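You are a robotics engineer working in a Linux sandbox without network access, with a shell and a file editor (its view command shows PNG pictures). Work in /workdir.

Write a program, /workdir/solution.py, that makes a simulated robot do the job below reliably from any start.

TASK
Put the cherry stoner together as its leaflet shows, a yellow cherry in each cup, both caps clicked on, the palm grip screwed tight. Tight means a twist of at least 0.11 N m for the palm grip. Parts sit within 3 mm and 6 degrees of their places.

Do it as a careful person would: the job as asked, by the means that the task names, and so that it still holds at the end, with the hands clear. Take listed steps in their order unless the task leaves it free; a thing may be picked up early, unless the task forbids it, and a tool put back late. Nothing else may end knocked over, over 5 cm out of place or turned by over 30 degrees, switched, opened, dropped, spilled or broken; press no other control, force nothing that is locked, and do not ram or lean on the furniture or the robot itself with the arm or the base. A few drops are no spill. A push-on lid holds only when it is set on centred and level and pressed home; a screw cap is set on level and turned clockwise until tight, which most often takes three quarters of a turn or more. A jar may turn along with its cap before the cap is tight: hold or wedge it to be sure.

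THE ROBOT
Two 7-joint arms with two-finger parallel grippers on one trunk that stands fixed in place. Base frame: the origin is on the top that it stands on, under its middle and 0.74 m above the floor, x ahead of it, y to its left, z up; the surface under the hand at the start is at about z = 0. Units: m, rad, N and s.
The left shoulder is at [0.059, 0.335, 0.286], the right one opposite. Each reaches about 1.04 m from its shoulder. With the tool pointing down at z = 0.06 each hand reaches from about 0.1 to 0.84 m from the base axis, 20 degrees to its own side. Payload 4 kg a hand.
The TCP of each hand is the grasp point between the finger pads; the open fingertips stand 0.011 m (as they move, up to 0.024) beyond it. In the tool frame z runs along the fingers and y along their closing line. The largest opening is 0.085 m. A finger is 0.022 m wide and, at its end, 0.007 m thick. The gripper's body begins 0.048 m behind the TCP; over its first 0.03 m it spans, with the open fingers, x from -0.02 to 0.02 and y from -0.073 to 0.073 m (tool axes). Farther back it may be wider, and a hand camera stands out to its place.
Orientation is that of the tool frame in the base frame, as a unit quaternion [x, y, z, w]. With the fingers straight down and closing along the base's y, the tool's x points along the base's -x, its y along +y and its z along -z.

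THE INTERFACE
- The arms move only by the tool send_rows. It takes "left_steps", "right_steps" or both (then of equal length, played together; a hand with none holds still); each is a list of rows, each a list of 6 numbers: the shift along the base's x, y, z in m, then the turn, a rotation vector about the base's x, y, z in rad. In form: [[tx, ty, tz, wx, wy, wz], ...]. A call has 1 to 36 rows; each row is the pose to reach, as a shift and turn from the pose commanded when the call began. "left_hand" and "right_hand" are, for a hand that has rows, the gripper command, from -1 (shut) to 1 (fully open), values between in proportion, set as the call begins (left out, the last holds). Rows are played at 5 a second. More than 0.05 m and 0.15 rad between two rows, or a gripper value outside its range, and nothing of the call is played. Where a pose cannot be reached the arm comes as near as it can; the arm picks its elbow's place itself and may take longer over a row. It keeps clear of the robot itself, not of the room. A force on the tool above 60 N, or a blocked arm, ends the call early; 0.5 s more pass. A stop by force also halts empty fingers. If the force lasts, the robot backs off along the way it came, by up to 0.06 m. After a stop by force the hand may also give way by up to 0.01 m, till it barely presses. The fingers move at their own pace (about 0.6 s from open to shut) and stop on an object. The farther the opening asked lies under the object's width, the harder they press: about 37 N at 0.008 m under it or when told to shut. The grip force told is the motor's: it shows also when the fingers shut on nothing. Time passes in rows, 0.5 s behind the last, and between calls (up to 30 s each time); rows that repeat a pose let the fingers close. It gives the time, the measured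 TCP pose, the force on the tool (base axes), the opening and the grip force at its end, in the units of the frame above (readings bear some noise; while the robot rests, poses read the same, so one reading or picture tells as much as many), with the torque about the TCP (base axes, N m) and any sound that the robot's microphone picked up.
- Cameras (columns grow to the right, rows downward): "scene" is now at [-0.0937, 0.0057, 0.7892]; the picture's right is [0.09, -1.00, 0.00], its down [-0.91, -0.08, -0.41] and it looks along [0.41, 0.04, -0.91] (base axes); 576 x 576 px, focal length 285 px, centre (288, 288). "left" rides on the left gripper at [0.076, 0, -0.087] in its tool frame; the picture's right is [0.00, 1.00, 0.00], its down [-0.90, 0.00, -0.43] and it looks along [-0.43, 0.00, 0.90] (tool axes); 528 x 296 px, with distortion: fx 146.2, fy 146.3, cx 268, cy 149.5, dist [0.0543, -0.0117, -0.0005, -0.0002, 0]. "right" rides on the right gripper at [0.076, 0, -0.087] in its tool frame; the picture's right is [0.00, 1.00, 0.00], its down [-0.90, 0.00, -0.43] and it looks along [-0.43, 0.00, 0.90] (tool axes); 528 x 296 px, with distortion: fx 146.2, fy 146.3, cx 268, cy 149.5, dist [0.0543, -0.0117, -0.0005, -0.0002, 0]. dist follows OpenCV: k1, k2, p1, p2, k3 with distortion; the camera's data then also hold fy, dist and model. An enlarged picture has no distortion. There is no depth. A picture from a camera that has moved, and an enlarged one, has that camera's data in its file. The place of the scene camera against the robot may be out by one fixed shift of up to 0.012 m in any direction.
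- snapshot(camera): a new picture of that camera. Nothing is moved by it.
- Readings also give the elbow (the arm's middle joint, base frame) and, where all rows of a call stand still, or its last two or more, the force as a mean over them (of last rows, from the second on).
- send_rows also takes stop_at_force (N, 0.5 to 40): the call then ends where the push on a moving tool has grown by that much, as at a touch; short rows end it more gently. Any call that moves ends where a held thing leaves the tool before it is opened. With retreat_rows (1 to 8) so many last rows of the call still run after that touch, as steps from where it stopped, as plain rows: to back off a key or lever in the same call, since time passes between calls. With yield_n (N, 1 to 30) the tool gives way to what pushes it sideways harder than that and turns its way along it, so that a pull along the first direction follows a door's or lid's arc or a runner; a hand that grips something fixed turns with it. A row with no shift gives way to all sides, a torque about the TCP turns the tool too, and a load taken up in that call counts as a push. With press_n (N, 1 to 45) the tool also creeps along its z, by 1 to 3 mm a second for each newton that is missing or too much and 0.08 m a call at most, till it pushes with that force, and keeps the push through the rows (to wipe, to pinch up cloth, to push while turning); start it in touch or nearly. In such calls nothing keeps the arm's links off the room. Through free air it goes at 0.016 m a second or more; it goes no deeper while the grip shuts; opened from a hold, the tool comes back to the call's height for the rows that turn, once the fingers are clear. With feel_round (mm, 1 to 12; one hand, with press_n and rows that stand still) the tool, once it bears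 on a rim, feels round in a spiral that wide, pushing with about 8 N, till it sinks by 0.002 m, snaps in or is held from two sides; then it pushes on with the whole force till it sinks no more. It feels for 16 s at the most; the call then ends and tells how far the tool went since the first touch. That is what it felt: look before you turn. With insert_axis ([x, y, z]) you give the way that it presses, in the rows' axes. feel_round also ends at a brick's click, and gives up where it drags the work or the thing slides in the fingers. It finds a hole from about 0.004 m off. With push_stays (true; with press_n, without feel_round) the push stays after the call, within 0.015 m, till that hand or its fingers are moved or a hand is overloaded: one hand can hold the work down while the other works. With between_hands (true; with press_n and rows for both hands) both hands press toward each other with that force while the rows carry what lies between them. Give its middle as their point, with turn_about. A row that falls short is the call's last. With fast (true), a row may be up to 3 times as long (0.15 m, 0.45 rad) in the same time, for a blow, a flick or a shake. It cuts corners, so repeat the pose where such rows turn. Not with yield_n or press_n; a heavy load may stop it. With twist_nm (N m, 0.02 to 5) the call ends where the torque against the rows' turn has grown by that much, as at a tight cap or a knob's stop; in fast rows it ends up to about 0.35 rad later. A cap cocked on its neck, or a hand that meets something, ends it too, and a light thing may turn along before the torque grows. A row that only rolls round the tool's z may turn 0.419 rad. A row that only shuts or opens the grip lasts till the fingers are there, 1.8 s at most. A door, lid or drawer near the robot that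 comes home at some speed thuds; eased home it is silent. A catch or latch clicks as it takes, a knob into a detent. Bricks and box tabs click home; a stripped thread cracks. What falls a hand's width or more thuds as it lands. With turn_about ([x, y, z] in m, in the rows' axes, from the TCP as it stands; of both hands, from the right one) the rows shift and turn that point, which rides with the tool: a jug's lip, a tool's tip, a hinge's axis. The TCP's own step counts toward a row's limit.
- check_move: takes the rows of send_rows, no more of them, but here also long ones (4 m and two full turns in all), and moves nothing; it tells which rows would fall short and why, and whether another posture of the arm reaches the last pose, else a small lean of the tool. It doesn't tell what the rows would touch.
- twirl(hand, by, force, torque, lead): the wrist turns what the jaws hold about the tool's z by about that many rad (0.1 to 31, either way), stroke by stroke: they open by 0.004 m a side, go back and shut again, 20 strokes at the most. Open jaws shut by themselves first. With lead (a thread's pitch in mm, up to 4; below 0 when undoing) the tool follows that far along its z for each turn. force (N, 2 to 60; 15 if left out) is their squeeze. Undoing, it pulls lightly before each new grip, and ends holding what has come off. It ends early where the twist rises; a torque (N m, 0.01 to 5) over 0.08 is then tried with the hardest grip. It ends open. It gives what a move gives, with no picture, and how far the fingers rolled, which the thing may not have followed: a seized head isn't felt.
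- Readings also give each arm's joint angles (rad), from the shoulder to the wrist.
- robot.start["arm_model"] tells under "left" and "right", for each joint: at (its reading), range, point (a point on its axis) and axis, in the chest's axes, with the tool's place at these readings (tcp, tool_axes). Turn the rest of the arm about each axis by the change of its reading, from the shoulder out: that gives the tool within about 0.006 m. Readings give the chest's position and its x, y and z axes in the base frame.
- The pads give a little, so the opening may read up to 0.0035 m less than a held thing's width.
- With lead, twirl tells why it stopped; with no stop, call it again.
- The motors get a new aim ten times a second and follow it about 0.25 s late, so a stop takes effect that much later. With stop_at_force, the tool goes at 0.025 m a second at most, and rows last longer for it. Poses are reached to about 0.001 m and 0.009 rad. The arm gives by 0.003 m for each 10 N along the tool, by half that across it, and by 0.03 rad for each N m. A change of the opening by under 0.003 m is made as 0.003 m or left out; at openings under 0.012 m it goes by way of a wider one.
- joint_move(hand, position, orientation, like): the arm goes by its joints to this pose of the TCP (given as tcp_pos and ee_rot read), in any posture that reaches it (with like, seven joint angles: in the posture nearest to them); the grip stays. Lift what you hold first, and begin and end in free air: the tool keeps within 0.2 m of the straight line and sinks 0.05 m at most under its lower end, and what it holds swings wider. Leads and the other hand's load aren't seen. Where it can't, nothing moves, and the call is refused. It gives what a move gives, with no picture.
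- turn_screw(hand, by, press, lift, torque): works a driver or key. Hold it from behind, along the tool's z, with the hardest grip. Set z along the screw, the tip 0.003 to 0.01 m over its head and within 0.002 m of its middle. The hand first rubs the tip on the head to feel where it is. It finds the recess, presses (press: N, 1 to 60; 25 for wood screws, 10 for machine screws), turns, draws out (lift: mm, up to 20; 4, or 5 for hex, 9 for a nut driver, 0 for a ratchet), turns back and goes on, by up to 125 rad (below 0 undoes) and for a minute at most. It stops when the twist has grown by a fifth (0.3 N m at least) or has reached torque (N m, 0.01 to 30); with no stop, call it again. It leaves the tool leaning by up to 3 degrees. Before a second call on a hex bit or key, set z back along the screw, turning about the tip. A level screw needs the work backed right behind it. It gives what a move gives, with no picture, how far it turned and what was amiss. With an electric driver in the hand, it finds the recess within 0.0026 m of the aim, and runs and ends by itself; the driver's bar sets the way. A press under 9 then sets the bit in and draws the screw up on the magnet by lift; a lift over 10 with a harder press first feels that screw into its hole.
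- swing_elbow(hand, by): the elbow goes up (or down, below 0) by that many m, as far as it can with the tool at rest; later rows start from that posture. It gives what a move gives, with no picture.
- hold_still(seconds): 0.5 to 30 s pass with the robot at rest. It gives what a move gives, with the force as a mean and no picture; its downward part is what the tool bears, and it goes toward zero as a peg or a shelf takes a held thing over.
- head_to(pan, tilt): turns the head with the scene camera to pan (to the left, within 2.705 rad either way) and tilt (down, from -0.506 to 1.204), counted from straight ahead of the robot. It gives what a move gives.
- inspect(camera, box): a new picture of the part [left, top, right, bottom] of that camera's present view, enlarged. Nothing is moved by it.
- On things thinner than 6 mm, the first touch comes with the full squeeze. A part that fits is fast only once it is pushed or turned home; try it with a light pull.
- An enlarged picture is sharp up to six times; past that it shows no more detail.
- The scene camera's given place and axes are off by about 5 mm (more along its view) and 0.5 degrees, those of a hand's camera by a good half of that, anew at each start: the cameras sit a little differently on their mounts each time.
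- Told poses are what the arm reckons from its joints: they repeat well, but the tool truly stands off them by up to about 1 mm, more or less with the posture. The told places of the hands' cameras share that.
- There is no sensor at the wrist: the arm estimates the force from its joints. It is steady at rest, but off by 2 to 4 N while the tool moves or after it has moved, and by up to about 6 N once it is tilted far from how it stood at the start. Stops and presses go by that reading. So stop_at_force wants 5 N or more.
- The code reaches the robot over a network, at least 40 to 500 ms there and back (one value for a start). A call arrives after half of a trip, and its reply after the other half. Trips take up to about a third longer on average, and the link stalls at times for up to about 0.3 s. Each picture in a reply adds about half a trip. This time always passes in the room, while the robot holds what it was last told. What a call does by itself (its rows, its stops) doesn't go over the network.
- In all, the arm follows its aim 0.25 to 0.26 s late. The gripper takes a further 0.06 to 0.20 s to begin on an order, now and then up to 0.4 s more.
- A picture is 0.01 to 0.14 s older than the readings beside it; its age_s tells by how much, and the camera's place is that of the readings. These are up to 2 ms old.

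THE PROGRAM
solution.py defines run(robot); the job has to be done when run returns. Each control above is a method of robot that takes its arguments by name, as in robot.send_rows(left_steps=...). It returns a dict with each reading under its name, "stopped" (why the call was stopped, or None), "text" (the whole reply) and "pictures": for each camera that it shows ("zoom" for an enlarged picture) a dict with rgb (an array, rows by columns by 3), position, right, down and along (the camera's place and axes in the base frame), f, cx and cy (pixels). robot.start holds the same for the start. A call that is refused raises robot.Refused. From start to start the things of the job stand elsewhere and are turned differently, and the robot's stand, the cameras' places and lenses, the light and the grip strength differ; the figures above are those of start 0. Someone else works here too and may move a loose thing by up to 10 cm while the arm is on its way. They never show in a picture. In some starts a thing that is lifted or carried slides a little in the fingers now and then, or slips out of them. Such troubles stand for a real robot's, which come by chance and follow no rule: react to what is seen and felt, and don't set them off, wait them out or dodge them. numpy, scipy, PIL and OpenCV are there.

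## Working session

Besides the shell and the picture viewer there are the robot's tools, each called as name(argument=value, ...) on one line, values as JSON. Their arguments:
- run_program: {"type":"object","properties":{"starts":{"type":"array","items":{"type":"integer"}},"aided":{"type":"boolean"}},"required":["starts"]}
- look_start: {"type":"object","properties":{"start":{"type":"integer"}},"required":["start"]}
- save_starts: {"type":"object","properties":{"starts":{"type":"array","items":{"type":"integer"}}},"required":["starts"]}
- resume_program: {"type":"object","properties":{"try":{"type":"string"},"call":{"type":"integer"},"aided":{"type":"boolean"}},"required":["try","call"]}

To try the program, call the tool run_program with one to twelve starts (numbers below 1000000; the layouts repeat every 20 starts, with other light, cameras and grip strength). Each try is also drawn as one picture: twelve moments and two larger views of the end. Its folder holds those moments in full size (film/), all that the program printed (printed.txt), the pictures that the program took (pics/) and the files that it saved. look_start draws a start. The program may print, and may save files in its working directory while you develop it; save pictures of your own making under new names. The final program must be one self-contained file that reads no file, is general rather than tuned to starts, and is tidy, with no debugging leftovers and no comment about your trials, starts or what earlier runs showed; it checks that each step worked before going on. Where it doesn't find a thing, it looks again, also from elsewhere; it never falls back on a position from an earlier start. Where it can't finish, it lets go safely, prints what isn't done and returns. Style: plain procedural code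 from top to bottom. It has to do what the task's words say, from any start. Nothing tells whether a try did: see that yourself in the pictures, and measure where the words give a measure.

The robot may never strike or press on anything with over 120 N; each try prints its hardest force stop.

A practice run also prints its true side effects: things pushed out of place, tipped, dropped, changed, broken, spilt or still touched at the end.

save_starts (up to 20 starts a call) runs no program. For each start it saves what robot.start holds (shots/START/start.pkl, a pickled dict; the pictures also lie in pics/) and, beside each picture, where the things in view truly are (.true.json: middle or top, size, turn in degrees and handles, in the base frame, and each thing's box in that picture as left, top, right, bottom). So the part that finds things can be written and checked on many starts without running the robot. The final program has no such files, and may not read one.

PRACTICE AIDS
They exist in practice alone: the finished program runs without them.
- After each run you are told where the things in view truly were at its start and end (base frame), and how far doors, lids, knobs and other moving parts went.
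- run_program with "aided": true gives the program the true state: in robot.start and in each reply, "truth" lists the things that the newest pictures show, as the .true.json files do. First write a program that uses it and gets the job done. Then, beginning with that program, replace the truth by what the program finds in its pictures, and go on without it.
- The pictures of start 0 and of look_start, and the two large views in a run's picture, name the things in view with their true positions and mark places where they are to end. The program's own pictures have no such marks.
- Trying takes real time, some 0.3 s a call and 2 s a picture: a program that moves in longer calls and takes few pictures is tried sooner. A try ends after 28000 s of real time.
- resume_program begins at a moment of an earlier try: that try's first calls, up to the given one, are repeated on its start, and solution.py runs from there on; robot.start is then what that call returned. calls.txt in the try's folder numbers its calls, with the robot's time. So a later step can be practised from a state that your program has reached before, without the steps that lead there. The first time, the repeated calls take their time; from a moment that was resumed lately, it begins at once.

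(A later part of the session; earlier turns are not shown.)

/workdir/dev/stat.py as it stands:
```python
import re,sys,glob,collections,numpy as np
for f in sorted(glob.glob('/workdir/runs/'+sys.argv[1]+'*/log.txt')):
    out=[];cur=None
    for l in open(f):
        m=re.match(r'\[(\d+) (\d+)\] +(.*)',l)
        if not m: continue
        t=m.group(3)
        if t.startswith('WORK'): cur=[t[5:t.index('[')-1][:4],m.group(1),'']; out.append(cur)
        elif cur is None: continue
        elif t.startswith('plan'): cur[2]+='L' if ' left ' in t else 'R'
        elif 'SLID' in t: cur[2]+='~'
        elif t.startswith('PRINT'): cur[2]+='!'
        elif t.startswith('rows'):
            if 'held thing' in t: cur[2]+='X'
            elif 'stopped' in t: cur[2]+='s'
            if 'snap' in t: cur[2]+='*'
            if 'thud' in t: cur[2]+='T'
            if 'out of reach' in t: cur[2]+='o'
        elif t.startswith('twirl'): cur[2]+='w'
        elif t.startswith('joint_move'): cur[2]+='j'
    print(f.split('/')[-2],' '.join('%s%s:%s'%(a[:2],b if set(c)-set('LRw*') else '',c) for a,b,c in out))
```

run_program(starts=[42,47,49,52,53,54], aided=true)

```text
start 42: the program ran to its end; ended at 744 s after 483 calls; force stops 0; side effects: none; picture: runs/021_start42/film.png
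truly, at the start (base frame, m): stone tray middle [0.463, 0.221, 0.012], turned -93.0 degrees; cup plate middle [0.277, -0.003, 0.005], turned -90.0 degrees; yellow cherry middle [0.122, 0.093, 0.012], turned -136.0 degrees; yellow cherry middle [0.394, 0.353, 0.012], turned -117.0 degrees; yellow cherry middle [0.137, 0.268, 0.012], turned 23.0 degrees; yellow cherry middle [0.405, 0.306, 0.012], turned -92.0 degrees; yellow cherry middle [0.398, 0.263, 0.012], turned -104.0 degrees; yellow cherry middle [0.159, -0.095, 0.012], turned -54.0 degrees; return spring middle [0.243, -0.21, 0.028], turned -106.0 degrees; return spring middle [0.333, -0.359, 0.028], turned -39.0 degrees; punch bar middle [0.453, -0.066, 0.037], turned -90.0 degrees; post cap middle [0.505, 0.033, 0.01], turned -129.0 degrees; palm grip middle [0.322, -0.207, 0.017], turned 84.0 degrees; punch bar holder middle [0.453, -0.066, 0.023], turned -90.0 degrees; cherry stoner leaflet middle [0.647, -0.02, 0.133], turned -90.0 degrees; stoner base middle [0.358, -0.02, 0.068], turned -90.0 degrees
truly, at the end (base frame, m): stone tray middle [0.358, -0.021, 0.029], turned -90.0 degrees; cup plate middle [0.358, -0.021, 0.049], turned -90.0 degrees; yellow cherry middle [0.358, -0.101, 0.063], turned -119.0 degrees; yellow cherry middle [0.357, 0.059, 0.062], turned 154.0 degrees; yellow cherry middle [0.358, -0.069, 0.063], turned 147.0 degrees; yellow cherry middle [0.358, -0.037, 0.063], turned -180.0 degrees; yellow cherry middle [0.357, 0.027, 0.063], turned 92.0 degrees; punch bar middle [0.358, -0.02, 0.107], turned -90.0 degrees; post cap middle [0.116, -0.289, 0.009], turned -128.0 degrees; post cap middle [0.513, 0.02, 0.009], turned -91.0 degrees; palm grip middle [0.322, -0.207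, 0.017], turned 84.0 degrees; punch bar holder middle [0.453, -0.066, 0.023], turned -90.0 degrees; cherry stoner leaflet middle [0.647, -0.02, 0.133], turned -90.0 degrees; stoner base middle [0.358, -0.02, 0.068], turned -90.0 degrees; cherry holder middle [0.318, 0.24, 0.007], turned -90.0 degrees; spring holder middle [0.428, -0.27, 0.016], turned -90.0 degrees
Setback: the tray is not where it was.
Setback: the cap is not properly in the fingers.
Setback: the cap is not properly in the fingers.
CRASH              ~~~~~^^^^^^^^^^^^^^
  File "solution.py", line 1740, in <lambda>
    wrap('confirm', clear_last, lambda out, thing, *a, **k: log('  confirm', fit_text()))
                                                                             ~~~~~~~~^^
  File "solution.py", line 1720, in fit_text
    pickle.dump(dict(kind=kind, seen=SIGHTS.index(seen), before=a, after=b, match=match, mount=S.mount, tools={h: tool(h) for h in HANDS},
                                     ~~~~~~~~~~~~^^^^^^
ValueError: The truth value of an array with more than one element is ambiguous. Use a.any() or a.all()

start 47: the program ran to its end; ended at 584 s after 417 calls; force stops 0; side effects: none; picture: runs/021_start47/film.png
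truly, at the start (base frame, m): stone tray middle [0.479, 0.259, 0.012], turned 90.0 degrees; cup plate middle [0.253, -0.02, 0.005], turned -90.0 degrees; yellow cherry middle [0.413, 0.204, 0.012], turned -179.0 degrees; yellow cherry middle [0.286, 0.055, 0.012], turned 4.0 degrees; yellow cherry middle [0.193, -0.054, 0.012], turned 171.0 degrees; yellow cherry middle [0.143, 0.09, 0.012], turned 125.0 degrees; yellow cherry middle [0.29, 0.35, 0.012], turned 160.0 degrees; yellow cherry middle [0.177, -0.009, 0.012], turned -131.0 degrees; return spring middle [0.174, -0.275, 0.028], turned -155.0 degrees; return spring middle [0.214, -0.336, 0.028], turned 169.0 degrees; punch bar middle [0.497, 0.011, 0.037], turned -94.0 degrees; post cap middle [0.501, -0.208, 0.01], turned 125.0 degrees; post cap middle [0.281, -0.264, 0.01], turned -104.0 degrees; palm grip middle [0.216, -0.197, 0.017], turned -33.0 degrees; spring holder middle [0.428, -0.27, 0.016], turned -90.0 degrees; cherry holder middle [0.318, 0.24, 0.007], turned -90.0 degrees
truly, at the end (base frame, m): stone tray middle [0.359, -0.02, 0.029], turned 90.0 degrees; cup plate middle [0.357, -0.02, 0.049], turned -90.0 degrees; yellow cherry middle [0.357, -0.1, 0.063], turned -70.0 degrees; yellow cherry middle [0.357, -0.068, 0.063], turned -71.0 degrees; yellow cherry middle [0.357, -0.004, 0.063], turned -41.0 degrees; yellow cherry middle [0.357, 0.028, 0.063], turned 12.0 degrees; yellow cherry middle [0.357, 0.06, 0.063], turned -158.0 degrees; yellow cherry middle [0.357, -0.036, 0.063], turned -84.0 degrees; return spring middle [0.357, -0.135, 0.082], turned 160.0 degrees; return spring middle [0.358, 0.096, 0.082], turned 124.0 degrees; punch bar middle [0.358, -0.021, 0.107], turned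 -90.0 degrees; post cap middle [0.51, -0.19, 0.009], turned 74.0 degrees; post cap middle [0.138, -0.396, 0.009], turned 11.0 degrees; palm grip middle [0.216, -0.197, 0.017], turned -33.0 degrees; yellow thyme pot middle [0.298, -0.53, 0.044], turned -90.0 degrees; orange basil pot middle [0.388, -0.445, 0.046], turned -90.0 degrees
Setback: the cap is not properly in the fingers.
Setback: the cap is not properly in the fingers.
CRASH              ~~~~~^^^^^^^^^^^^^^
  File "solution.py", line 1740, in <lambda>
    wrap('confirm', clear_last, lambda out, thing, *a, **k: log('  confirm', fit_text()))
                                                                             ~~~~~~~~^^
  File "solution.py", line 1720, in fit_text
    pickle.dump(dict(kind=kind, seen=SIGHTS.index(seen), before=a, after=b, match=match, mount=S.mount, tools={h: tool(h) for h in HANDS},
                                     ~~~~~~~~~~~~^^^^^^
ValueError: The truth value of an array with more than one element is ambiguous. Use a.any() or a.all()

start 49: the program ran to its end; ended at 713 s after 486 calls; force stops 0; side effects: none; picture: runs/021_start49/film.png
truly, at the start (base frame, m): stone tray middle [0.488, 0.385, 0.012], turned -133.0 degrees; cup plate middle [0.17, -0.001, 0.005], turned 91.0 degrees; yellow cherry middle [0.277, 0.433, 0.012], turned 172.0 degrees; yellow cherry middle [0.05, 0.233, 0.012], turned 55.0 degrees; yellow cherry middle [0.332, 0.479, 0.012], turned -149.0 degrees; yellow cherry middle [0.147, 0.338, 0.012], turned -75.0 degrees; yellow cherry middle [0.251, 0.214, 0.012], turned -87.0 degrees; yellow cherry middle [0.168, 0.281, 0.012], turned 12.0 degrees; return spring middle [0.477, -0.149, 0.028], turned 171.0 degrees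; return spring middle [0.43, -0.052, 0.028], turned 170.0 degrees; punch bar middle [0.456, 0.137, 0.037], turned -87.0 degrees; post cap middle [0.275, -0.111, 0.01], turned 85.0 degrees; post cap middle [0.256, -0.292, 0.01], turned 13.0 degrees; palm grip middle [0.157, -0.224, 0.017], turned 110.0 degrees; stoner base middle [0.358, 0.08, 0.068], turned -90.0 degrees; cherry stoner leaflet middle [0.623, 0.017, 0.133], turned -96.0 degrees
truly, at the end (base frame, m): stone tray middle [0.357, 0.079, 0.029], turned -90.0 degrees; cup plate middle [0.357, 0.08, 0.049], turned 90.0 degrees; yellow cherry middle [0.357, 0.032, 0.062], turned 135.0 degrees; return spring middle [0.359, -0.037, 0.082], turned -10.0 degrees; return spring middle [0.358, 0.196, 0.082], turned -131.0 degrees; punch bar middle [0.357, 0.079, 0.107], turned -90.0 degrees; post cap middle [0.283, -0.26, 0.009], turned 87.0 degrees; palm grip middle [0.157, -0.224, 0.017], turned 110.0 degrees; orange basil pot middle [0.388, -0.345, 0.046], turned -90.0 degrees; spring holder middle [0.428, -0.17, 0.016], turned -90.0 degrees; yellow thyme pot middle [0.298, -0.43, 0.044], turned -90.0 degrees; blue chive pot middle [0.438, -0.435, 0.057], turned -90.0 degrees; stoner base middle [0.358, 0.08, 0.068], turned -90.0 degrees; cherry stoner leaflet middle [0.623, 0.017, 0.133], turned -96.0 degrees; planter deck middle [0.288, -0.66, 0.009], turned -90.0 degrees; planter tank middle [0.433, -0.66, 0.034], turned -90.0 degrees
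Setback: the plate is not where it was.
Setback: the cap is not properly in the fingers.
Setback: the cap is not properly in the fingers.
CRASH              ~~~~~^^^^^^^^^^^^^^
  File "solution.py", line 1740, in <lambda>
    wrap('confirm', clear_last, lambda out, thing, *a, **k: log('  confirm', fit_text()))
                                                                             ~~~~~~~~^^
  File "solution.py", line 1720, in fit_text
    pickle.dump(dict(kind=kind, seen=SIGHTS.index(seen), before=a, after=b, match=match, mount=S.mount, tools={h: tool(h) for h in HANDS},
                                     ~~~~~~~~~~~~^^^^^^
ValueError: The truth value of an array with more than one element is ambiguous. Use a.any() or a.all()

start 52: the program ran to its end; ended at 758 s after 489 calls; force stops 0; side effects: none; picture: runs/021_start52/film.png
truly, at the start (base frame, m): stone tray middle [0.456, 0.28, 0.012], turned -87.0 degrees; cup plate middle [0.271, -0.026, 0.005], turned -87.0 degrees; yellow cherry middle [0.196, 0.262, 0.012], turned 92.0 degrees; yellow cherry middle [0.193, 0.02, 0.012], turned -143.0 degrees; yellow cherry middle [0.531, 0.271, 0.012], turned 82.0 degrees; yellow cherry middle [0.264, -0.045, 0.022], turned -94.0 degrees; yellow cherry middle [0.386, 0.352, 0.012], turned -73.0 degrees; yellow cherry middle [0.215, 0.211, 0.012], turned -81.0 degrees; return spring middle [0.249, -0.184, 0.028], turned -12.0 degrees; return spring middle [0.326, -0.354, 0.028], turned 98.0 degrees; punch bar middle [0.467, -0.008, 0.037], turned -85.0 degrees; post cap middle [0.257, -0.282, 0.01], turned 22.0 degrees; post cap middle [0.404, -0.182, 0.01], turned 24.0 degrees; palm grip middle [0.126, -0.077, 0.017], turned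 135.0 degrees; spring holder middle [0.428, -0.27, 0.016], turned -90.0 degrees; stoner base middle [0.358, -0.02, 0.068], turned -90.0 degrees
truly, at the end (base frame, m): stone tray middle [0.357, -0.021, 0.029], turned -90.0 degrees; cup plate middle [0.357, -0.02, 0.049], turned -90.0 degrees; yellow cherry middle [0.358, -0.1, 0.063], turned 139.0 degrees; yellow cherry middle [0.358, -0.068, 0.063], turned -25.0 degrees; yellow cherry middle [0.357, -0.004, 0.063], turned -165.0 degrees; yellow cherry middle [0.357, 0.028, 0.063], turned 22.0 degrees; return spring middle [0.358, -0.137, 0.082], turned 167.0 degrees; return spring middle [0.358, 0.096, 0.082], turned 94.0 degrees; punch bar middle [0.358, -0.019, 0.107], turned -90.0 degrees; post cap middle [0.091, -0.166, 0.01], turned 89.0 degrees; post cap middle [0.51, -0.233, 0.009], turned -8.0 degrees; palm grip middle [0.126, -0.077, 0.017], turned 135.0 degrees; stoner base middle [0.358, -0.02, 0.068], turned -90.0 degrees; spring holder middle [0.428, -0.27, 0.016], turned -90.0 degrees; punch bar holder middle [0.467, -0.008, 0.023], turned -85.0 degrees; orange basil pot middle [0.388, -0.445, 0.046], turned -90.0 degrees
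Setback: the cap is not properly in the fingers.
Setback: the cap is not properly in the fingers.
CRASH              ~~~~~^^^^^^^^^^^^^^
  File "solution.py", line 1740, in <lambda>
    wrap('confirm', clear_last, lambda out, thing, *a, **k: log('  confirm', fit_text()))
                                                                             ~~~~~~~~^^
  File "solution.py", line 1720, in fit_text
    pickle.dump(dict(kind=kind, seen=SIGHTS.index(seen), before=a, after=b, match=match, mount=S.mount, tools={h: tool(h) for h in HANDS},
                                     ~~~~~~~~~~~~^^^^^^
ValueError: The truth value of an array with more than one element is ambiguous. Use a.any() or a.all()

start 53: the program ran to its end; ended at 1013 s after 824 calls; force stops 0; side effects: none; picture: runs/021_start53/film.png
truly, at the start (base frame, m): stone tray middle [0.398, 0.317, 0.012], turned -89.0 degrees; cup plate middle [0.197, 0.043, 0.005], turned -89.0 degrees; yellow cherry middle [0.082, 0.077, 0.012], turned -154.0 degrees; yellow cherry middle [0.442, 0.169, 0.012], turned -70.0 degrees; yellow cherry middle [0.12, 0.223, 0.012], turned 38.0 degrees; yellow cherry middle [0.332, 0.316, 0.012], turned -73.0 degrees; yellow cherry middle [0.474, 0.285, 0.012], turned -171.0 degrees; yellow cherry middle [0.135, 0.104, 0.012], turned -98.0 degrees; return spring middle [0.276, -0.238, 0.028], turned -151.0 degrees; return spring middle [0.184, -0.117, 0.028], turned 76.0 degrees; punch bar middle [0.401, 0.003, 0.037], turned -90.0 degrees; post cap middle [0.348, 0.196, 0.01], turned 180.0 degrees; post cap middle [0.232, -0.313, 0.01], turned 148.0 degrees; palm grip middle [0.097, -0.204, 0.017], turned 155.0 degrees; cherry stoner leaflet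 middle [0.578, -0.006, 0.133], turned -89.0 degrees; cherry holder middle [0.268, 0.29, 0.007], turned -90.0 degrees
truly, at the end (base frame, m): stone tray middle [0.307, 0.03, 0.029], turned -90.0 degrees; cup plate middle [0.307, 0.029, 0.049], turned -90.0 degrees; yellow cherry middle [0.307, 0.013, 0.063], turned -109.0 degrees; yellow cherry middle [0.307, -0.019, 0.063], turned 19.0 degrees; yellow cherry middle [0.307, 0.077, 0.063], turned -141.0 degrees; yellow cherry middle [0.307, 0.109, 0.063], turned -160.0 degrees; yellow cherry middle [0.307, -0.051, 0.063], turned -78.0 degrees; yellow cherry middle [0.307, 0.045, 0.063], turned 157.0 degrees; punch bar middle [0.307, 0.029, 0.107], turned -90.0 degrees; post cap middle [0.348, 0.196, 0.01], turned 180.0 degrees; post cap middle [0.308, -0.086, 0.133], turned 165.0 degrees; palm grip middle [0.097, -0.204, 0.017], turned 155.0 degrees; stoner base middle [0.308, 0.03, 0.068], turned -90.0 degrees; punch bar holder middle [0.401, 0.003, 0.023], turned -90.0 degrees; spring holder middle [0.306, -0.26, 0.016], turned -106.0 degrees; cherry stoner leaflet middle [0.578, -0.006, 0.133], turned -89.0 degrees
Setback: the cap is not properly in the fingers.
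Setback: the cap is not properly in the fingers.
Setback: the cap is not fast.
Setback: the cap is not fast.
Setback: the cap is not fast.
Setback: the cap is not fast.
Setback: the cap is not fast.
Setback: the cap is not fast.
Setback: the cap is not fast.
Setback: the cap is not fast.

start 54: the program ran to its end; ended at 1015 s after 827 calls; force stops 0; side effects: none; picture: runs/021_start54/film.png
truly, at the start (base frame, m): stone tray middle [0.508, 0.287, 0.012], turned -35.0 degrees; cup plate middle [0.251, -0.058, 0.005], turned -87.0 degrees; yellow cherry middle [0.141, 0.026, 0.012], turned -63.0 degrees; yellow cherry middle [0.447, 0.163, 0.012], turned -138.0 degrees; yellow cherry middle [0.284, -0.021, 0.012], turned -94.0 degrees; yellow cherry middle [0.224, 0.202, 0.012], turned 137.0 degrees; yellow cherry middle [0.236, 0.349, 0.012], turned 49.0 degrees; yellow cherry middle [0.35, 0.389, 0.012], turned 176.0 degrees; return spring middle [0.265, -0.157, 0.038], turned 15.0 degrees; return spring middle [0.18, -0.186, 0.028], turned 112.0 degrees; punch bar middle [0.473, -0.02, 0.037], turned -90.0 degrees; post cap middle [0.523, -0.047, 0.01], turned -177.0 degrees; post cap middle [0.426, -0.074, 0.01], turned 97.0 degrees; palm grip middle [0.233, -0.269, 0.017], turned 179.0 degrees; stoner base middle [0.358, -0.02, 0.068], turned -90.0 degrees; punch bar holder middle [0.473, -0.02, 0.023], turned -90.0 degrees
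truly, at the end (base frame, m): stone tray middle [0.359, -0.019, 0.029], turned -90.0 degrees; cup plate middle [0.358, -0.02, 0.049], turned -90.0 degrees; yellow cherry middle [0.358, -0.036, 0.063], turned -34.0 degrees; yellow cherry middle [0.358, -0.1, 0.063], turned -118.0 degrees; yellow cherry middle [0.358, -0.068, 0.063], turned 146.0 degrees; yellow cherry middle [0.358, -0.004, 0.063], turned 0.0 degrees; yellow cherry middle [0.357, 0.06, 0.063], turned 33.0 degrees; yellow cherry middle [0.357, 0.028, 0.063], turned -124.0 degrees; return spring middle [0.357, -0.135, 0.082], turned -10.0 degrees; return spring middle [0.358, 0.095, 0.082], turned -22.0 degrees; punch bar middle [0.358, -0.021, 0.107], turned -90.0 degrees; post cap middle [0.515, 0.003, 0.009], turned -164.0 degrees; post cap middle [0.426, -0.074, 0.01], turned 97.0 degrees; palm grip middle [0.233, -0.269, 0.017], turned 179.0 degrees; punch bar holder middle [0.475, -0.021, 0.023], turned -90.0 degrees; cherry stoner leaflet middle [0.647, -0.02, 0.133], turned -90.0 degrees
Setback: the cap is not properly in the fingers.
Setback: the cap is not where it was.
Setback: the cap is not properly in the fingers.
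Setback: the cap is not properly in the fingers.
Setback: the cap is not properly in the fingers.
Setback: the cap is not where it was.
Setback: the cap is not properly in the fingers.
Setback: the cap is not where it was.
Setback: the cap is not properly in the fingers.
Setback: the cap is not properly in the fingers.
```

```bash
cd /workdir; sed -i 's/seen=SIGHTS.index(seen)/seen=[k for k, x in enumerate(SIGHTS) if x is seen][0]/' dev/hooks.py; python3 dev/stat.py 021; awk '/WORK cap/,0' runs/021_start53/log.txt | grep -v "hand=1.0" | cut -c1-200 | sed -n 1,75p
```

```text
021_start42 tr48:ojL! tr:L pl:R ch:L ch:L ch:L ch:R ch:L ch:R sp:L sp:L ba:R ca356:LT! ca418:LT! ca:R
021_start47 tr:L pl:R ch:L ch:L ch:L ch:L ch:R ch:L sp:L sp:L ba:L ca288:RT!j ca351:LT! ca:R
021_start49 tr:L pl75:L! pl:L ch:R ch:L ch:R ch:R ch:L ch:L sp:R sp:R ba:L ca358:LT! ca420:LT! ca:R
021_start52 tr:L pl:R pl92:R~sss ch:L ch:R ch:R ch:L ch:R ch:R sp267:Lss sp305:R~ ba:R ca362:RT! ca424:LT! ca:R
021_start53 tr:L pl:R ch:L ch:L ch:R ch:R ch:R ch:L sp:L sp:L ba:L ca293:LT! ca355:LT! ca417:Ls*s!s!!!!!!!
021_start54 tr48:ojL pl:L pl:R ch:L ch:R ch:R ch:R ch:L ch:R sp:L sp:L ba:R ca312:RT! ca373:R! ca425:R! ca482:R! ca539:RT! ca600:L! ca652:L! ca709:R! ca761:R! ca818:R!
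[293 434] WORK cap [-116.0, 0.0, 123.0]
[293 434]  plan cap left cost 0.64 (0, 0, 0) gap 36.0 from [231.1, -313.8, -0.0] to [306.7, -86.8, 152.9]
[294 439]    rows left 12 hand=-0.15 -> [230.2, -313.8, 114.5] gap 36.4 F [0.3, -0.1, -1.3]  
[295 440]    rows left 1 stop=8.0 -> [231.0, -314.1, 99.4] gap 36.4 F [0.6, 0.0, 0.4]  
[296 440]   confirm cap match 0.79 moved [0.1, 1.7, 0.0] turned [-0.0, -0.0, 0.0] (1 pics to #163)
[297 444]    rows left 3 stop=8.0 -> [231.6, -312.1, 29.7] gap 36.4 F [-0.9, -0.6, 0.3]  
[298 444]   confirm cap match 0.74 moved [0.2, -0.1, -0.2] turned [-0.0, -0.0, 0.0] (1 pics to #164)
[299 445]    rows left 1 hand=-1.0 -> [231.5, -311.9, 29.5] gap 17.7 F [-1.1, -0.3, 0.3]  
[300 445]   grip cap match 0.64 moved [-0.5, 0.3, -0.0] turned [0.0, -0.0, -0.0] (1 pics to #165)
[301 448]    rows left 2 stop=15 -> [231.3, -312.3, 100.7] gap 17.2 F [-0.4, -0.7, -0.7]  
[302 450]    rows left 2  -> [231.5, -312.5, 150.3] gap 17.2 F [-2.0, 0.5, -1.1]  
[302 450] TESTDROP cap
[303 451]    rows left 2 hand=-0.29 -> [242.5, -263.3, 200.5] gap 30.4 F [-0.9, 0.9, 1.6]  {'heard': 'thud'}
[304 452]    rows left 1 hand=-1.0 -> [242.5, -263.4, 199.9] gap 0.0 F [-0.1, -0.3, 0.4]  
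[304 452] PRINT Setback: the cap is not properly in the fingers.
[305 453]    rows left 1 hand=-0.36 -> [242.5, -263.4, 199.9] gap 26.9 F [-0.2, -0.7, 0.5]  
[306 456]    rows left 2 stop=8.0 -> [241.7, -263.4, 270.5] gap 26.9 F [-0.5, 0.2, -0.9]  
[355 491]   confirm base match 0.94 moved [-1.4, -0.4, -1.5] turned [0.0, -0.0, 0.2] (40 pics to #205)
[355 491]   in_place True bar match 0.89 moved [1.7, 0.0, -0.3] turned [-0.0, 0.0, -0.0] (40 pics to #205)
[355 491] stock missing [] mounted 11 12.5s clutter 107 [('base', [305, 28, 0], 1.72), ('leaflet', [485, -7, 0], 1.09), ('cherry holder', [267, 290, 0], 1.35), ('spring holder', [305, -261, 0], 1.09),
[355 491] WORK cap [-116.0, 0.0, 123.0]
[355 491]  plan cap left cost 0.66 (0, 0, 0) gap 36.0 from [240.8, -275.3, -0.0] to [305.6, -87.2, 152.9]
[356 512]    rows left 32 hand=-0.15 -> [240.8, -275.7, 145.2] gap 35.5 F [0.6, -0.7, -1.6]  
[357 514]    rows left 1 stop=8.0 -> [241.0, -275.3, 99.3] gap 35.5 F [-1.2, 0.0, -2.7]  
[358 514]   confirm cap match 0.71 moved [0.2, 2.2, -0.0] turned [0.0, -0.0, 0.0] (1 pics to #206)
[359 518]    rows left 3 stop=8.0 -> [241.2, -273.0, 30.2] gap 35.5 F [-0.8, -1.2, 0.4]  
[360 518]   confirm cap match 0.70 moved [-0.2, 0.4, -0.3] turned [0.0, -0.0, -0.0] (1 pics to #207)
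[361 519]    rows left 1 hand=-1.0 -> [241.2, -273.0, 30.4] gap 17.2 F [-0.6, -1.4, 0.6]  
[362 519]   grip cap match 0.62 moved [-0.6, 0.9, -0.1] turned [0.0, -0.0, -0.0] (1 pics to #208)
[363 523]    rows left 2 stop=15 -> [241.0, -273.1, 100.4] gap 17.2 F [1.0, -1.3, 0.5]  
[364 524]    rows left 2  -> [241.6, -273.5, 150.4] gap 17.2 F [1.3, -0.5, -0.7]  
[364 524] TESTDROP cap
[365 525]    rows left 2 hand=-0.29 -> [251.3, -224.1, 200.5] gap 30.4 F [-2.4, -0.4, 0.7]  {'heard': 'thud'}
[366 526]    rows left 1 hand=-1.0 -> [251.2, -224.4, 200.0] gap 0.0 F [-0.9, 1.0, -1.6]  
[366 526] PRINT Setback: the cap is not properly in the fingers.
[367 528]    rows left 1 hand=-0.36 -> [251.2, -224.4, 199.9] gap 26.9 F [-0.9, 1.1, -1.8]  
[368 531]    rows left 2 stop=8.0 -> [251.2, -224.5, 270.3] gap 26.9 F [-1.0, -0.1, -0.1]  
[417 566]   confirm base match 0.92 moved [0.0, -0.1, -1.3] turned [0.0, -0.0, 0.1] (40 pics to #248)
[417 566]   in_place True bar match 0.89 moved [1.7, 0.2, -0.4] turned [-0.0, 0.0, -0.0] (40 pics to #248)
[417 566] stock missing [] mounted 11 13.0s clutter 108 [('base', [305, 28, 0], 1.72), ('leaflet', [485, -8, 0], 1.09), ('cherry holder', [267, 290, 0], 1.35), ('spring holder', [305, -261, 0], 1.07),
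[417 566] WORK cap [-116.0, 0.0, 123.0]
[417 566]  plan cap left cost 0.64 (0, 0, 0) gap 36.0 from [243.9, -255.7, -0.0] to [305.8, -87.3, 152.9]
[418 586]    rows left 31 hand=-0.15 -> [243.6, -256.4, 145.1] gap 35.5 F [-1.6, 0.8, -0.1]  
[419 589]    rows left 1 stop=8.0 -> [243.6, -255.6, 99.7] gap 35.5 F [-0.2, 0.7, -0.3]  
[420 589]   confirm cap match 0.54 moved [0.3, 1.4, -0.0] turned [0.0, -0.0, -0.0] (1 pics to #249)
[421 592]    rows left 3 stop=8.0 -> [244.8, -254.3, 29.9] gap 35.5 F [1.7, -1.0, 1.0]  
[422 592]   confirm cap match 0.61 moved [0.2, 0.0, -0.2] turned [-0.0, -0.0, -0.0] (1 pics to #250)
[423 594]    rows left 1 hand=-1.0 -> [244.7, -254.2, 30.0] gap 17.2 F [1.6, -1.0, 0.9]  
[424 594]   grip cap match 0.58 moved [0.8, 0.2, -0.1] turned [-0.0, 0.0, -0.0] (1 pics to #251)
[425 597]    rows left 2 stop=15 -> [244.2, -254.4, 100.4] gap 17.2 F [0.4, -0.9, -0.8]  
[426 600]    rows left 9  -> [305.4, -87.5, 203.4] gap 17.2 F [1.9, -1.3, -0.7]  
[428 600]   load  cap match 0.64 moved [-0.4, 0.2, -0.7] turned [-0.0, 0.1, -0.0] (2 pics to #253) 
[430 600]   confirm base match 0.90 moved [0.8, 2.1, 0.0] turned [0.0, 0.0, -0.2] (2 pics to #255)
[431 602]    rows left 2 stop=8.0 -> [306.1, -85.4, 174.8] gap 17.2 F [-1.5, -1.4, -1.0]  
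[433 602]   load  cap match 0.58 moved [-0.3, 0.2, -0.7] turned [-0.0, 0.0, -0.0] (2 pics to #257) 
[433 602]   feel to [306.0, -85.4, 156.0]
[434 606]    rows left 13 stop=6.0 -> [307.5, -85.6, 162.8] gap 17.2 F [2.6, -0.4, -1.8]  {'stopped': 'stopped in r..: the force on the tool changed ', 'stopped in row 11 (left hand)': 'the force on t
[435 607]    rows left 1 stop=18 -> [307.3, -86.0, 153.5] gap 17.2 F [4.3, -0.1, 9.2]  
[436 608]    rows left 1 hand=-0.36 -> [307.2, -86.1, 153.3] gap 27.2 F [-0.4, -1.1, -1.3]  {'heard': 'snap'}
[437 612]    rows left 2 stop=8.0 -> [304.2, -84.9, 218.1] gap 27.2 F [2.5, -0.9, 0.0]  
[439 612]   in_place True cap match 0.57 moved [2.0, 1.8, -1.3] turned [-0.0, 0.0, -0.0] (2 pics to #259)
[439 612] FASTEN cap
[441 624]    rows right 20 hand=-1.0 -> [304.9, -87.2, 216.5] gap 0.0 F [1.2, 1.3, -0.3] sw -0.46 
[443 624]   confirm base match 0.96 moved [1.1, -0.8, -0.0] turned [0.0, -0.0, -0.1] (2 pics to #261)
[444 628]    rows right 2 stop=25 -> [305.3, -87.0, 167.0] gap 0.0 F [0.1, 0.8, 1.6] sw -0.48 {'stopped': 'stopped in r..: the force on the tool changed ', 'stopped in row 2 (right hand)': 'the force 
[445 630]    rows right 2 stop=8.0 -> [305.9, -88.0, 216.4] gap 0.0 F [0.7, 1.9, 0.1] sw -0.43 
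[445 630] PRINT Setback: the cap is not fast.
[494 663]   confirm base match 0.93 moved [-0.1, 0.1, -1.6] turned [0.0, -0.0, -0.1] (40 pics to #301)
[494 663] stock missing [] mounted 12 11.9s clutter 114 [('base', [305, 28, 0], 1.72), ('leaflet', [485, -8, 0], 1.09), ('cherry holder', [267, 290, 0], 1.37), ('spring holder', [305, -261, 0], 1.07),
[494 663] FASTEN cap
[495 680]    rows right 18 hand=-1.0 -> [305.3, -86.7, 216.3] gap 0.0 F [1.2, -0.1, -0.6] sw -0.18 
[497 680]   confirm base match 0.96 moved [1.1, 0.0, -0.0] turned [-0.0, 0.0, 0.0] (2 pics to #303)
[498 683]    rows right 2 stop=25 -> [305.5, -87.5, 166.9] gap 0.0 F [1.1, 1.3, 1.3] sw -0.23 {'stopped': 'stopped in r..: the force on the tool changed ', 'stopped in row 2 (right hand)': 'the force 
[499 686]    rows right 2 stop=8.0 -> [306.1, -87.3, 216.4] gap 0.0 F [0.7, 1.6, -1.2] sw -0.18 
[499 686] PRINT Setback: the cap is not fast.
```

```bash
cd /workdir && awk '/WORK cap/,0' runs/021_start54/log.txt | grep -v "hand=1.0" | cut -c1-230 | sed -n 1,90p
```

```text
[312 482] WORK cap [-116.0, 0.0, 123.0]
[312 482]  plan cap right cost 0.05 (0, 0, 0) gap 36.0 from [522.8, -46.9, 0.0] to [357.6, -136.7, 152.9]
[313 488]    rows right 16 hand=-0.15 -> [522.5, -46.9, 99.5] gap 36.4 F [-0.9, -1.3, 1.3]  
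[314 488]   confirm cap match 0.67 moved [-0.9, 0.3, -0.1] turned [0.0, -0.0, 0.0] (1 pics to #168)
[315 491]    rows right 3 stop=8.0 -> [521.9, -47.0, 29.7] gap 36.4 F [-0.3, 1.0, 2.0]  
[316 491]   confirm cap match 0.73 moved [-0.3, 0.1, -0.2] turned [-0.0, -0.0, 0.0] (1 pics to #169)
[317 493]    rows right 1 hand=-1.0 -> [521.9, -47.0, 29.9] gap 17.8 F [0.2, 1.3, 2.6]  
[318 493]   grip cap match 0.64 moved [-0.8, 0.3, -0.1] turned [0.0, -0.0, -0.0] (1 pics to #170)
[319 496]    rows right 2 stop=15 -> [521.9, -46.4, 99.9] gap 17.8 F [0.4, 0.5, -2.6]  
[320 497]    rows right 2  -> [521.6, -47.2, 150.0] gap 17.8 F [0.8, -1.3, -1.8]  
[320 497] TESTDROP cap
[321 498]    rows right 2 hand=-0.29 -> [472.2, -38.6, 200.2] gap 30.1 F [-0.7, 0.0, -0.9]  {'heard': 'thud'}
[322 499]    rows right 1 hand=-1.0 -> [472.2, -38.5, 200.0] gap 0.0 F [-0.7, -0.3, -0.6]  
[322 499] PRINT Setback: the cap is not properly in the fingers.
[323 500]    rows right 1 hand=-0.36 -> [472.2, -38.5, 199.9] gap 26.9 F [-0.6, -0.3, -0.5]  
[324 504]    rows right 2 stop=8.0 -> [472.2, -39.1, 269.6] gap 26.9 F [0.7, -1.3, -2.3]  
[373 534]   confirm base match 0.92 moved [-0.6, -0.9, -2.3] turned [0.0, -0.0, -0.1] (40 pics to #210)
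[373 534]   in_place True bar match 0.88 moved [0.9, 0.7, -0.7] turned [-0.0, 0.0, -0.0] (40 pics to #210)
[373 534] stock missing [] mounted 11 11.5s clutter 126 [('base', [357, -21, 0], 1.72), ('leaflet', [557, -19, 0], 1.29), ('cherry holder', [318, 239, 0], 1.42), ('spring holder', [427, -270, 0], 1.42), ('bar holder', [473, -22, 0
[373 534] WORK cap [-116.0, 0.0, 123.0]
[373 534]  plan cap right cost 0.14 (0, 0, 0) gap 36.0 from [486.2, -55.8, 0.0] to [356.9, -137.6, 152.9]
[374 551]    rows right 22 hand=-0.15 -> [485.7, -55.8, 100.0] gap 36.4 F [-0.9, -1.7, 0.9] sw -0.25 
[375 551]   confirm FAILED cap match 0.23 moved [-0.8, 1.9, 0.2] turned [0.0, 0.0, 0.0] (1 pics to #211)
[375 551] PRINT Setback: the cap is not where it was.
[376 554]    rows right 2 stop=8.0 -> [486.6, -55.9, 150.5] gap 36.4 F [0.3, -0.7, -1.4] sw -0.25 
[425 585]   confirm base match 0.91 moved [-0.2, 0.0, -2.6] turned [0.0, -0.0, 0.1] (40 pics to #251)
[425 585]   in_place True bar match 0.88 moved [1.1, 0.6, -0.6] turned [-0.0, 0.0, -0.0] (40 pics to #251)
[425 585] stock missing [] mounted 11 12.3s clutter 125 [('base', [357, -21, 0], 1.72), ('leaflet', [557, -19, 0], 1.29), ('cherry holder', [318, 239, 0], 1.43), ('spring holder', [427, -270, 0], 1.42), ('bar holder', [473, -22, 0
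[425 585] WORK cap [-116.0, 0.0, 123.0]
[425 585]  plan cap right cost 0.14 (0, 0, 0) gap 36.0 from [485.6, -56.2, 0.0] to [356.8, -137.6, 152.9]
[426 602]    rows right 18 hand=-0.15 -> [485.1, -56.0, 100.3] gap 35.7 F [0.3, 0.4, 0.6] sw -0.44 
[427 602]   confirm cap match 0.36 moved [-0.6, 2.1, 0.0] turned [0.0, 0.0, 0.0] (1 pics to #252)
[428 606]    rows right 3 stop=8.0 -> [484.9, -54.8, 29.2] gap 35.7 F [0.1, 0.4, 0.6] sw -0.42 
[429 606]   confirm cap match 0.39 moved [0.7, -0.9, -0.1] turned [-0.0, 0.0, 0.0] (1 pics to #253)
[430 607]    rows right 1 hand=-1.0 -> [484.9, -54.3, 30.0] gap 20.6 F [0.5, 0.2, 1.5] sw -0.42 
[431 608]    rows right 1 hand=-0.36 -> [485.0, -54.3, 30.0] gap 27.6 F [0.3, 0.1, 0.7] sw -0.42 
[432 612]    rows right 2 stop=8.0 -> [484.7, -54.2, 99.6] gap 27.6 F [0.2, 0.1, -2.1] sw -0.44 
[432 612] PRINT Setback: the cap is not properly in the fingers.
[433 614]    rows right 2 stop=8.0 -> [484.8, -54.4, 149.7] gap 27.6 F [0.1, -0.7, -2.1] sw -0.43 
[482 645]   confirm base match 0.90 moved [0.2, -0.1, -2.1] turned [0.0, -0.0, 0.0] (40 pics to #293)
[482 645]   in_place True bar match 0.88 moved [0.9, 0.7, -0.7] turned [-0.0, 0.0, -0.0] (40 pics to #293)
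[482 645] stock missing [] mounted 11 11.5s clutter 134 [('base', [357, -21, 0], 1.72), ('leaflet', [557, -19, 0], 1.28), ('cherry holder', [318, 239, 0], 1.42), ('spring holder', [427, -270, 0], 1.4), ('bar holder', [473, -22, 0]
[482 645] WORK cap [-116.0, 0.0, 123.0]
[482 645]  plan cap right cost 0.15 (0, 0, 0) gap 36.0 from [487.4, -54.0, 0.0] to [357.0, -137.7, 152.9]
[483 661]    rows right 19 hand=-0.15 -> [486.9, -53.9, 99.5] gap 36.0 F [1.1, -0.9, 0.8]  
[484 661]   confirm cap match 0.35 moved [0.5, 1.4, 0.1] turned [-0.0, 0.0, -0.0] (1 pics to #294)
[485 664]    rows right 3 stop=8.0 -> [487.3, -52.9, 29.6] gap 36.0 F [0.8, 0.2, 1.3]  
[486 664]   confirm cap match 0.40 moved [0.4, 1.0, 0.0] turned [-0.0, -0.0, 0.0] (1 pics to #295)
[487 666]    rows right 1 hand=-1.0 -> [487.3, -52.9, 29.8] gap 24.5 F [0.4, 0.8, 2.1]  
[488 667]    rows right 1 hand=-0.36 -> [487.3, -52.9, 29.8] gap 26.9 F [0.5, 0.6, 2.0]  
[489 670]    rows right 2 stop=8.0 -> [487.9, -52.4, 100.3] gap 26.9 F [1.1, -0.1, -1.9]  
[489 670] PRINT Setback: the cap is not properly in the fingers.
[490 673]    rows right 2 stop=8.0 -> [487.8, -52.9, 149.9] gap 26.9 F [0.5, -0.4, -2.2]  
[539 703]   confirm base match 0.91 moved [-0.0, -0.1, -2.5] turned [0.0, -0.0, -0.0] (40 pics to #335)
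[539 703]   in_place True bar match 0.89 moved [1.0, 0.7, -0.7] turned [-0.0, 0.0, -0.0] (40 pics to #335)
[539 703] stock missing [] mounted 11 11.0s clutter 127 [('base', [357, -21, 0], 1.72), ('leaflet', [557, -19, 0], 1.29), ('cherry holder', [318, 239, 0], 1.44), ('spring holder', [427, -270, 0], 1.41), ('bar holder', [473, -22, 0
[539 703] WORK cap [-116.0, 0.0, 123.0]
[539 703]  plan cap right cost 0.15 (0, 0, 0) gap 36.0 from [487.3, -53.0, 0.0] to [357.0, -137.8, 152.9]
[540 719]    rows right 18 hand=-0.15 -> [487.3, -52.7, 100.4] gap 36.4 F [-0.6, -1.1, 0.0]  
[541 719]   confirm cap match 0.70 moved [-2.5, -1.0, 0.3] turned [0.0, 0.0, -0.0] (1 pics to #336)
[542 723]    rows right 3 stop=8.0 -> [484.5, -54.2, 29.8] gap 36.4 F [0.4, 0.0, 1.3]  
[543 723]   confirm cap match 0.54 moved [-0.7, -0.5, 0.3] turned [0.0, 0.0, 0.0] (1 pics to #337)
[544 724]    rows right 1 hand=-1.0 -> [484.6, -54.3, 30.0] gap 17.5 F [-0.8, 0.0, 1.1]  
[545 724]   grip cap match 0.47 moved [0.2, 0.3, 0.0] turned [0.0, -0.0, 0.0] (1 pics to #338)
[546 728]    rows right 2 stop=15 -> [484.5, -53.7, 100.0] gap 17.5 F [-0.1, -0.2, -1.7]  
[547 729]    rows right 2  -> [484.9, -54.7, 149.8] gap 17.5 F [0.2, 0.0, -0.6]  
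[547 729] TESTDROP cap
[548 730]    rows right 2 hand=-0.29 -> [436.1, -41.9, 200.2] gap 30.1 F [0.7, 0.0, -0.6]  {'heard': 'thud'}
[549 731]    rows right 1 hand=-1.0 -> [436.0, -41.8, 200.0] gap 0.0 F [1.2, 0.5, -1.5]  
[549 731] PRINT Setback: the cap is not properly in the fingers.
[550 732]    rows right 1 hand=-0.36 -> [436.0, -41.9, 200.0] gap 26.9 F [1.2, 0.5, -1.5]  
[551 736]    rows right 2 stop=8.0 -> [435.8, -41.8, 270.5] gap 26.9 F [0.5, 0.2, -2.3]  
[600 766]   confirm base match 0.87 moved [0.3, 0.2, -1.9] turned [0.0, -0.0, -0.0] (40 pics to #378)
[600 766]   in_place True bar match 0.88 moved [0.7, 0.6, -0.6] turned [-0.0, 0.0, -0.0] (40 pics to #378)
[600 766] stock missing [] mounted 11 14.0s clutter 131 [('base', [357, -21, 0], 1.72), ('leaflet', [557, -19, 0], 1.29), ('cherry holder', [318, 239, 0], 1.43), ('spring holder', [427, -270, 0], 1.42), ('bar holder', [473, -22, 0
[600 766] WORK cap [-116.0, 0.0, 123.0]
[600 766]  plan cap left cost 0.44 (0, 0, 0) gap 36.0 from [510.2, 0.3, -0.0] to [357.2, -137.6, 152.9]
[601 785]    rows left 19 hand=-0.15 -> [510.3, 0.5, 99.9] gap 36.0 F [-0.2, 1.0, -3.1]  
[602 785]   confirm FAILED cap match 0.20 moved [-0.2, -0.0, 0.0] turned [-0.0, -0.0, 0.0] (1 pics to #379)
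[602 785] PRINT Setback: the cap is not where it was.
[603 788]    rows left 2 stop=8.0 -> [509.8, -0.1, 150.0] gap 36.0 F [0.2, 0.4, -1.9]  
[652 818]   confirm base match 0.90 moved [-0.5, -0.1, -2.8] turned [0.0, -0.0, 0.0] (40 pics to #419)
[652 818]   in_place True bar match 0.89 moved [1.1, 0.7, -0.6] turned [-0.0, 0.0, -0.0] (40 pics to #419)
[652 818] stock missing [] mounted 11 13.5s clutter 132 [('base', [356, -21, 0], 1.72), ('leaflet', [557, -19, 0], 1.29), ('cherry holder', [318, 239, 0], 1.44), ('spring holder', [427, -270, 0], 1.41), ('bar holder', [473, -22, 0
[652 818] WORK cap [-116.0, 0.0, 123.0]
[652 818]  plan cap left cost 0.44 (0, 0, 0) gap 36.0 from [510.1, 0.3, -0.0] to [356.7, -137.7, 152.9]
[653 836]    rows left 19 hand=-0.15 -> [509.8, -0.1, 100.1] gap 35.7 F [0.2, 1.0, -1.7]  
[654 836]   confirm cap match 0.30 moved [0.3, 0.3, 0.1] turned [-0.0, -0.0, -0.0] (1 pics to #420)
[655 840]    rows left 3 stop=8.0 -> [510.4, 1.0, 29.3] gap 35.7 F [-1.1, 0.4, -1.7]  
[656 840]   confirm cap match 0.32 moved [1.1, 0.1, 0.0] turned [-0.0, -0.0, -0.0] (1 pics to #421)
```

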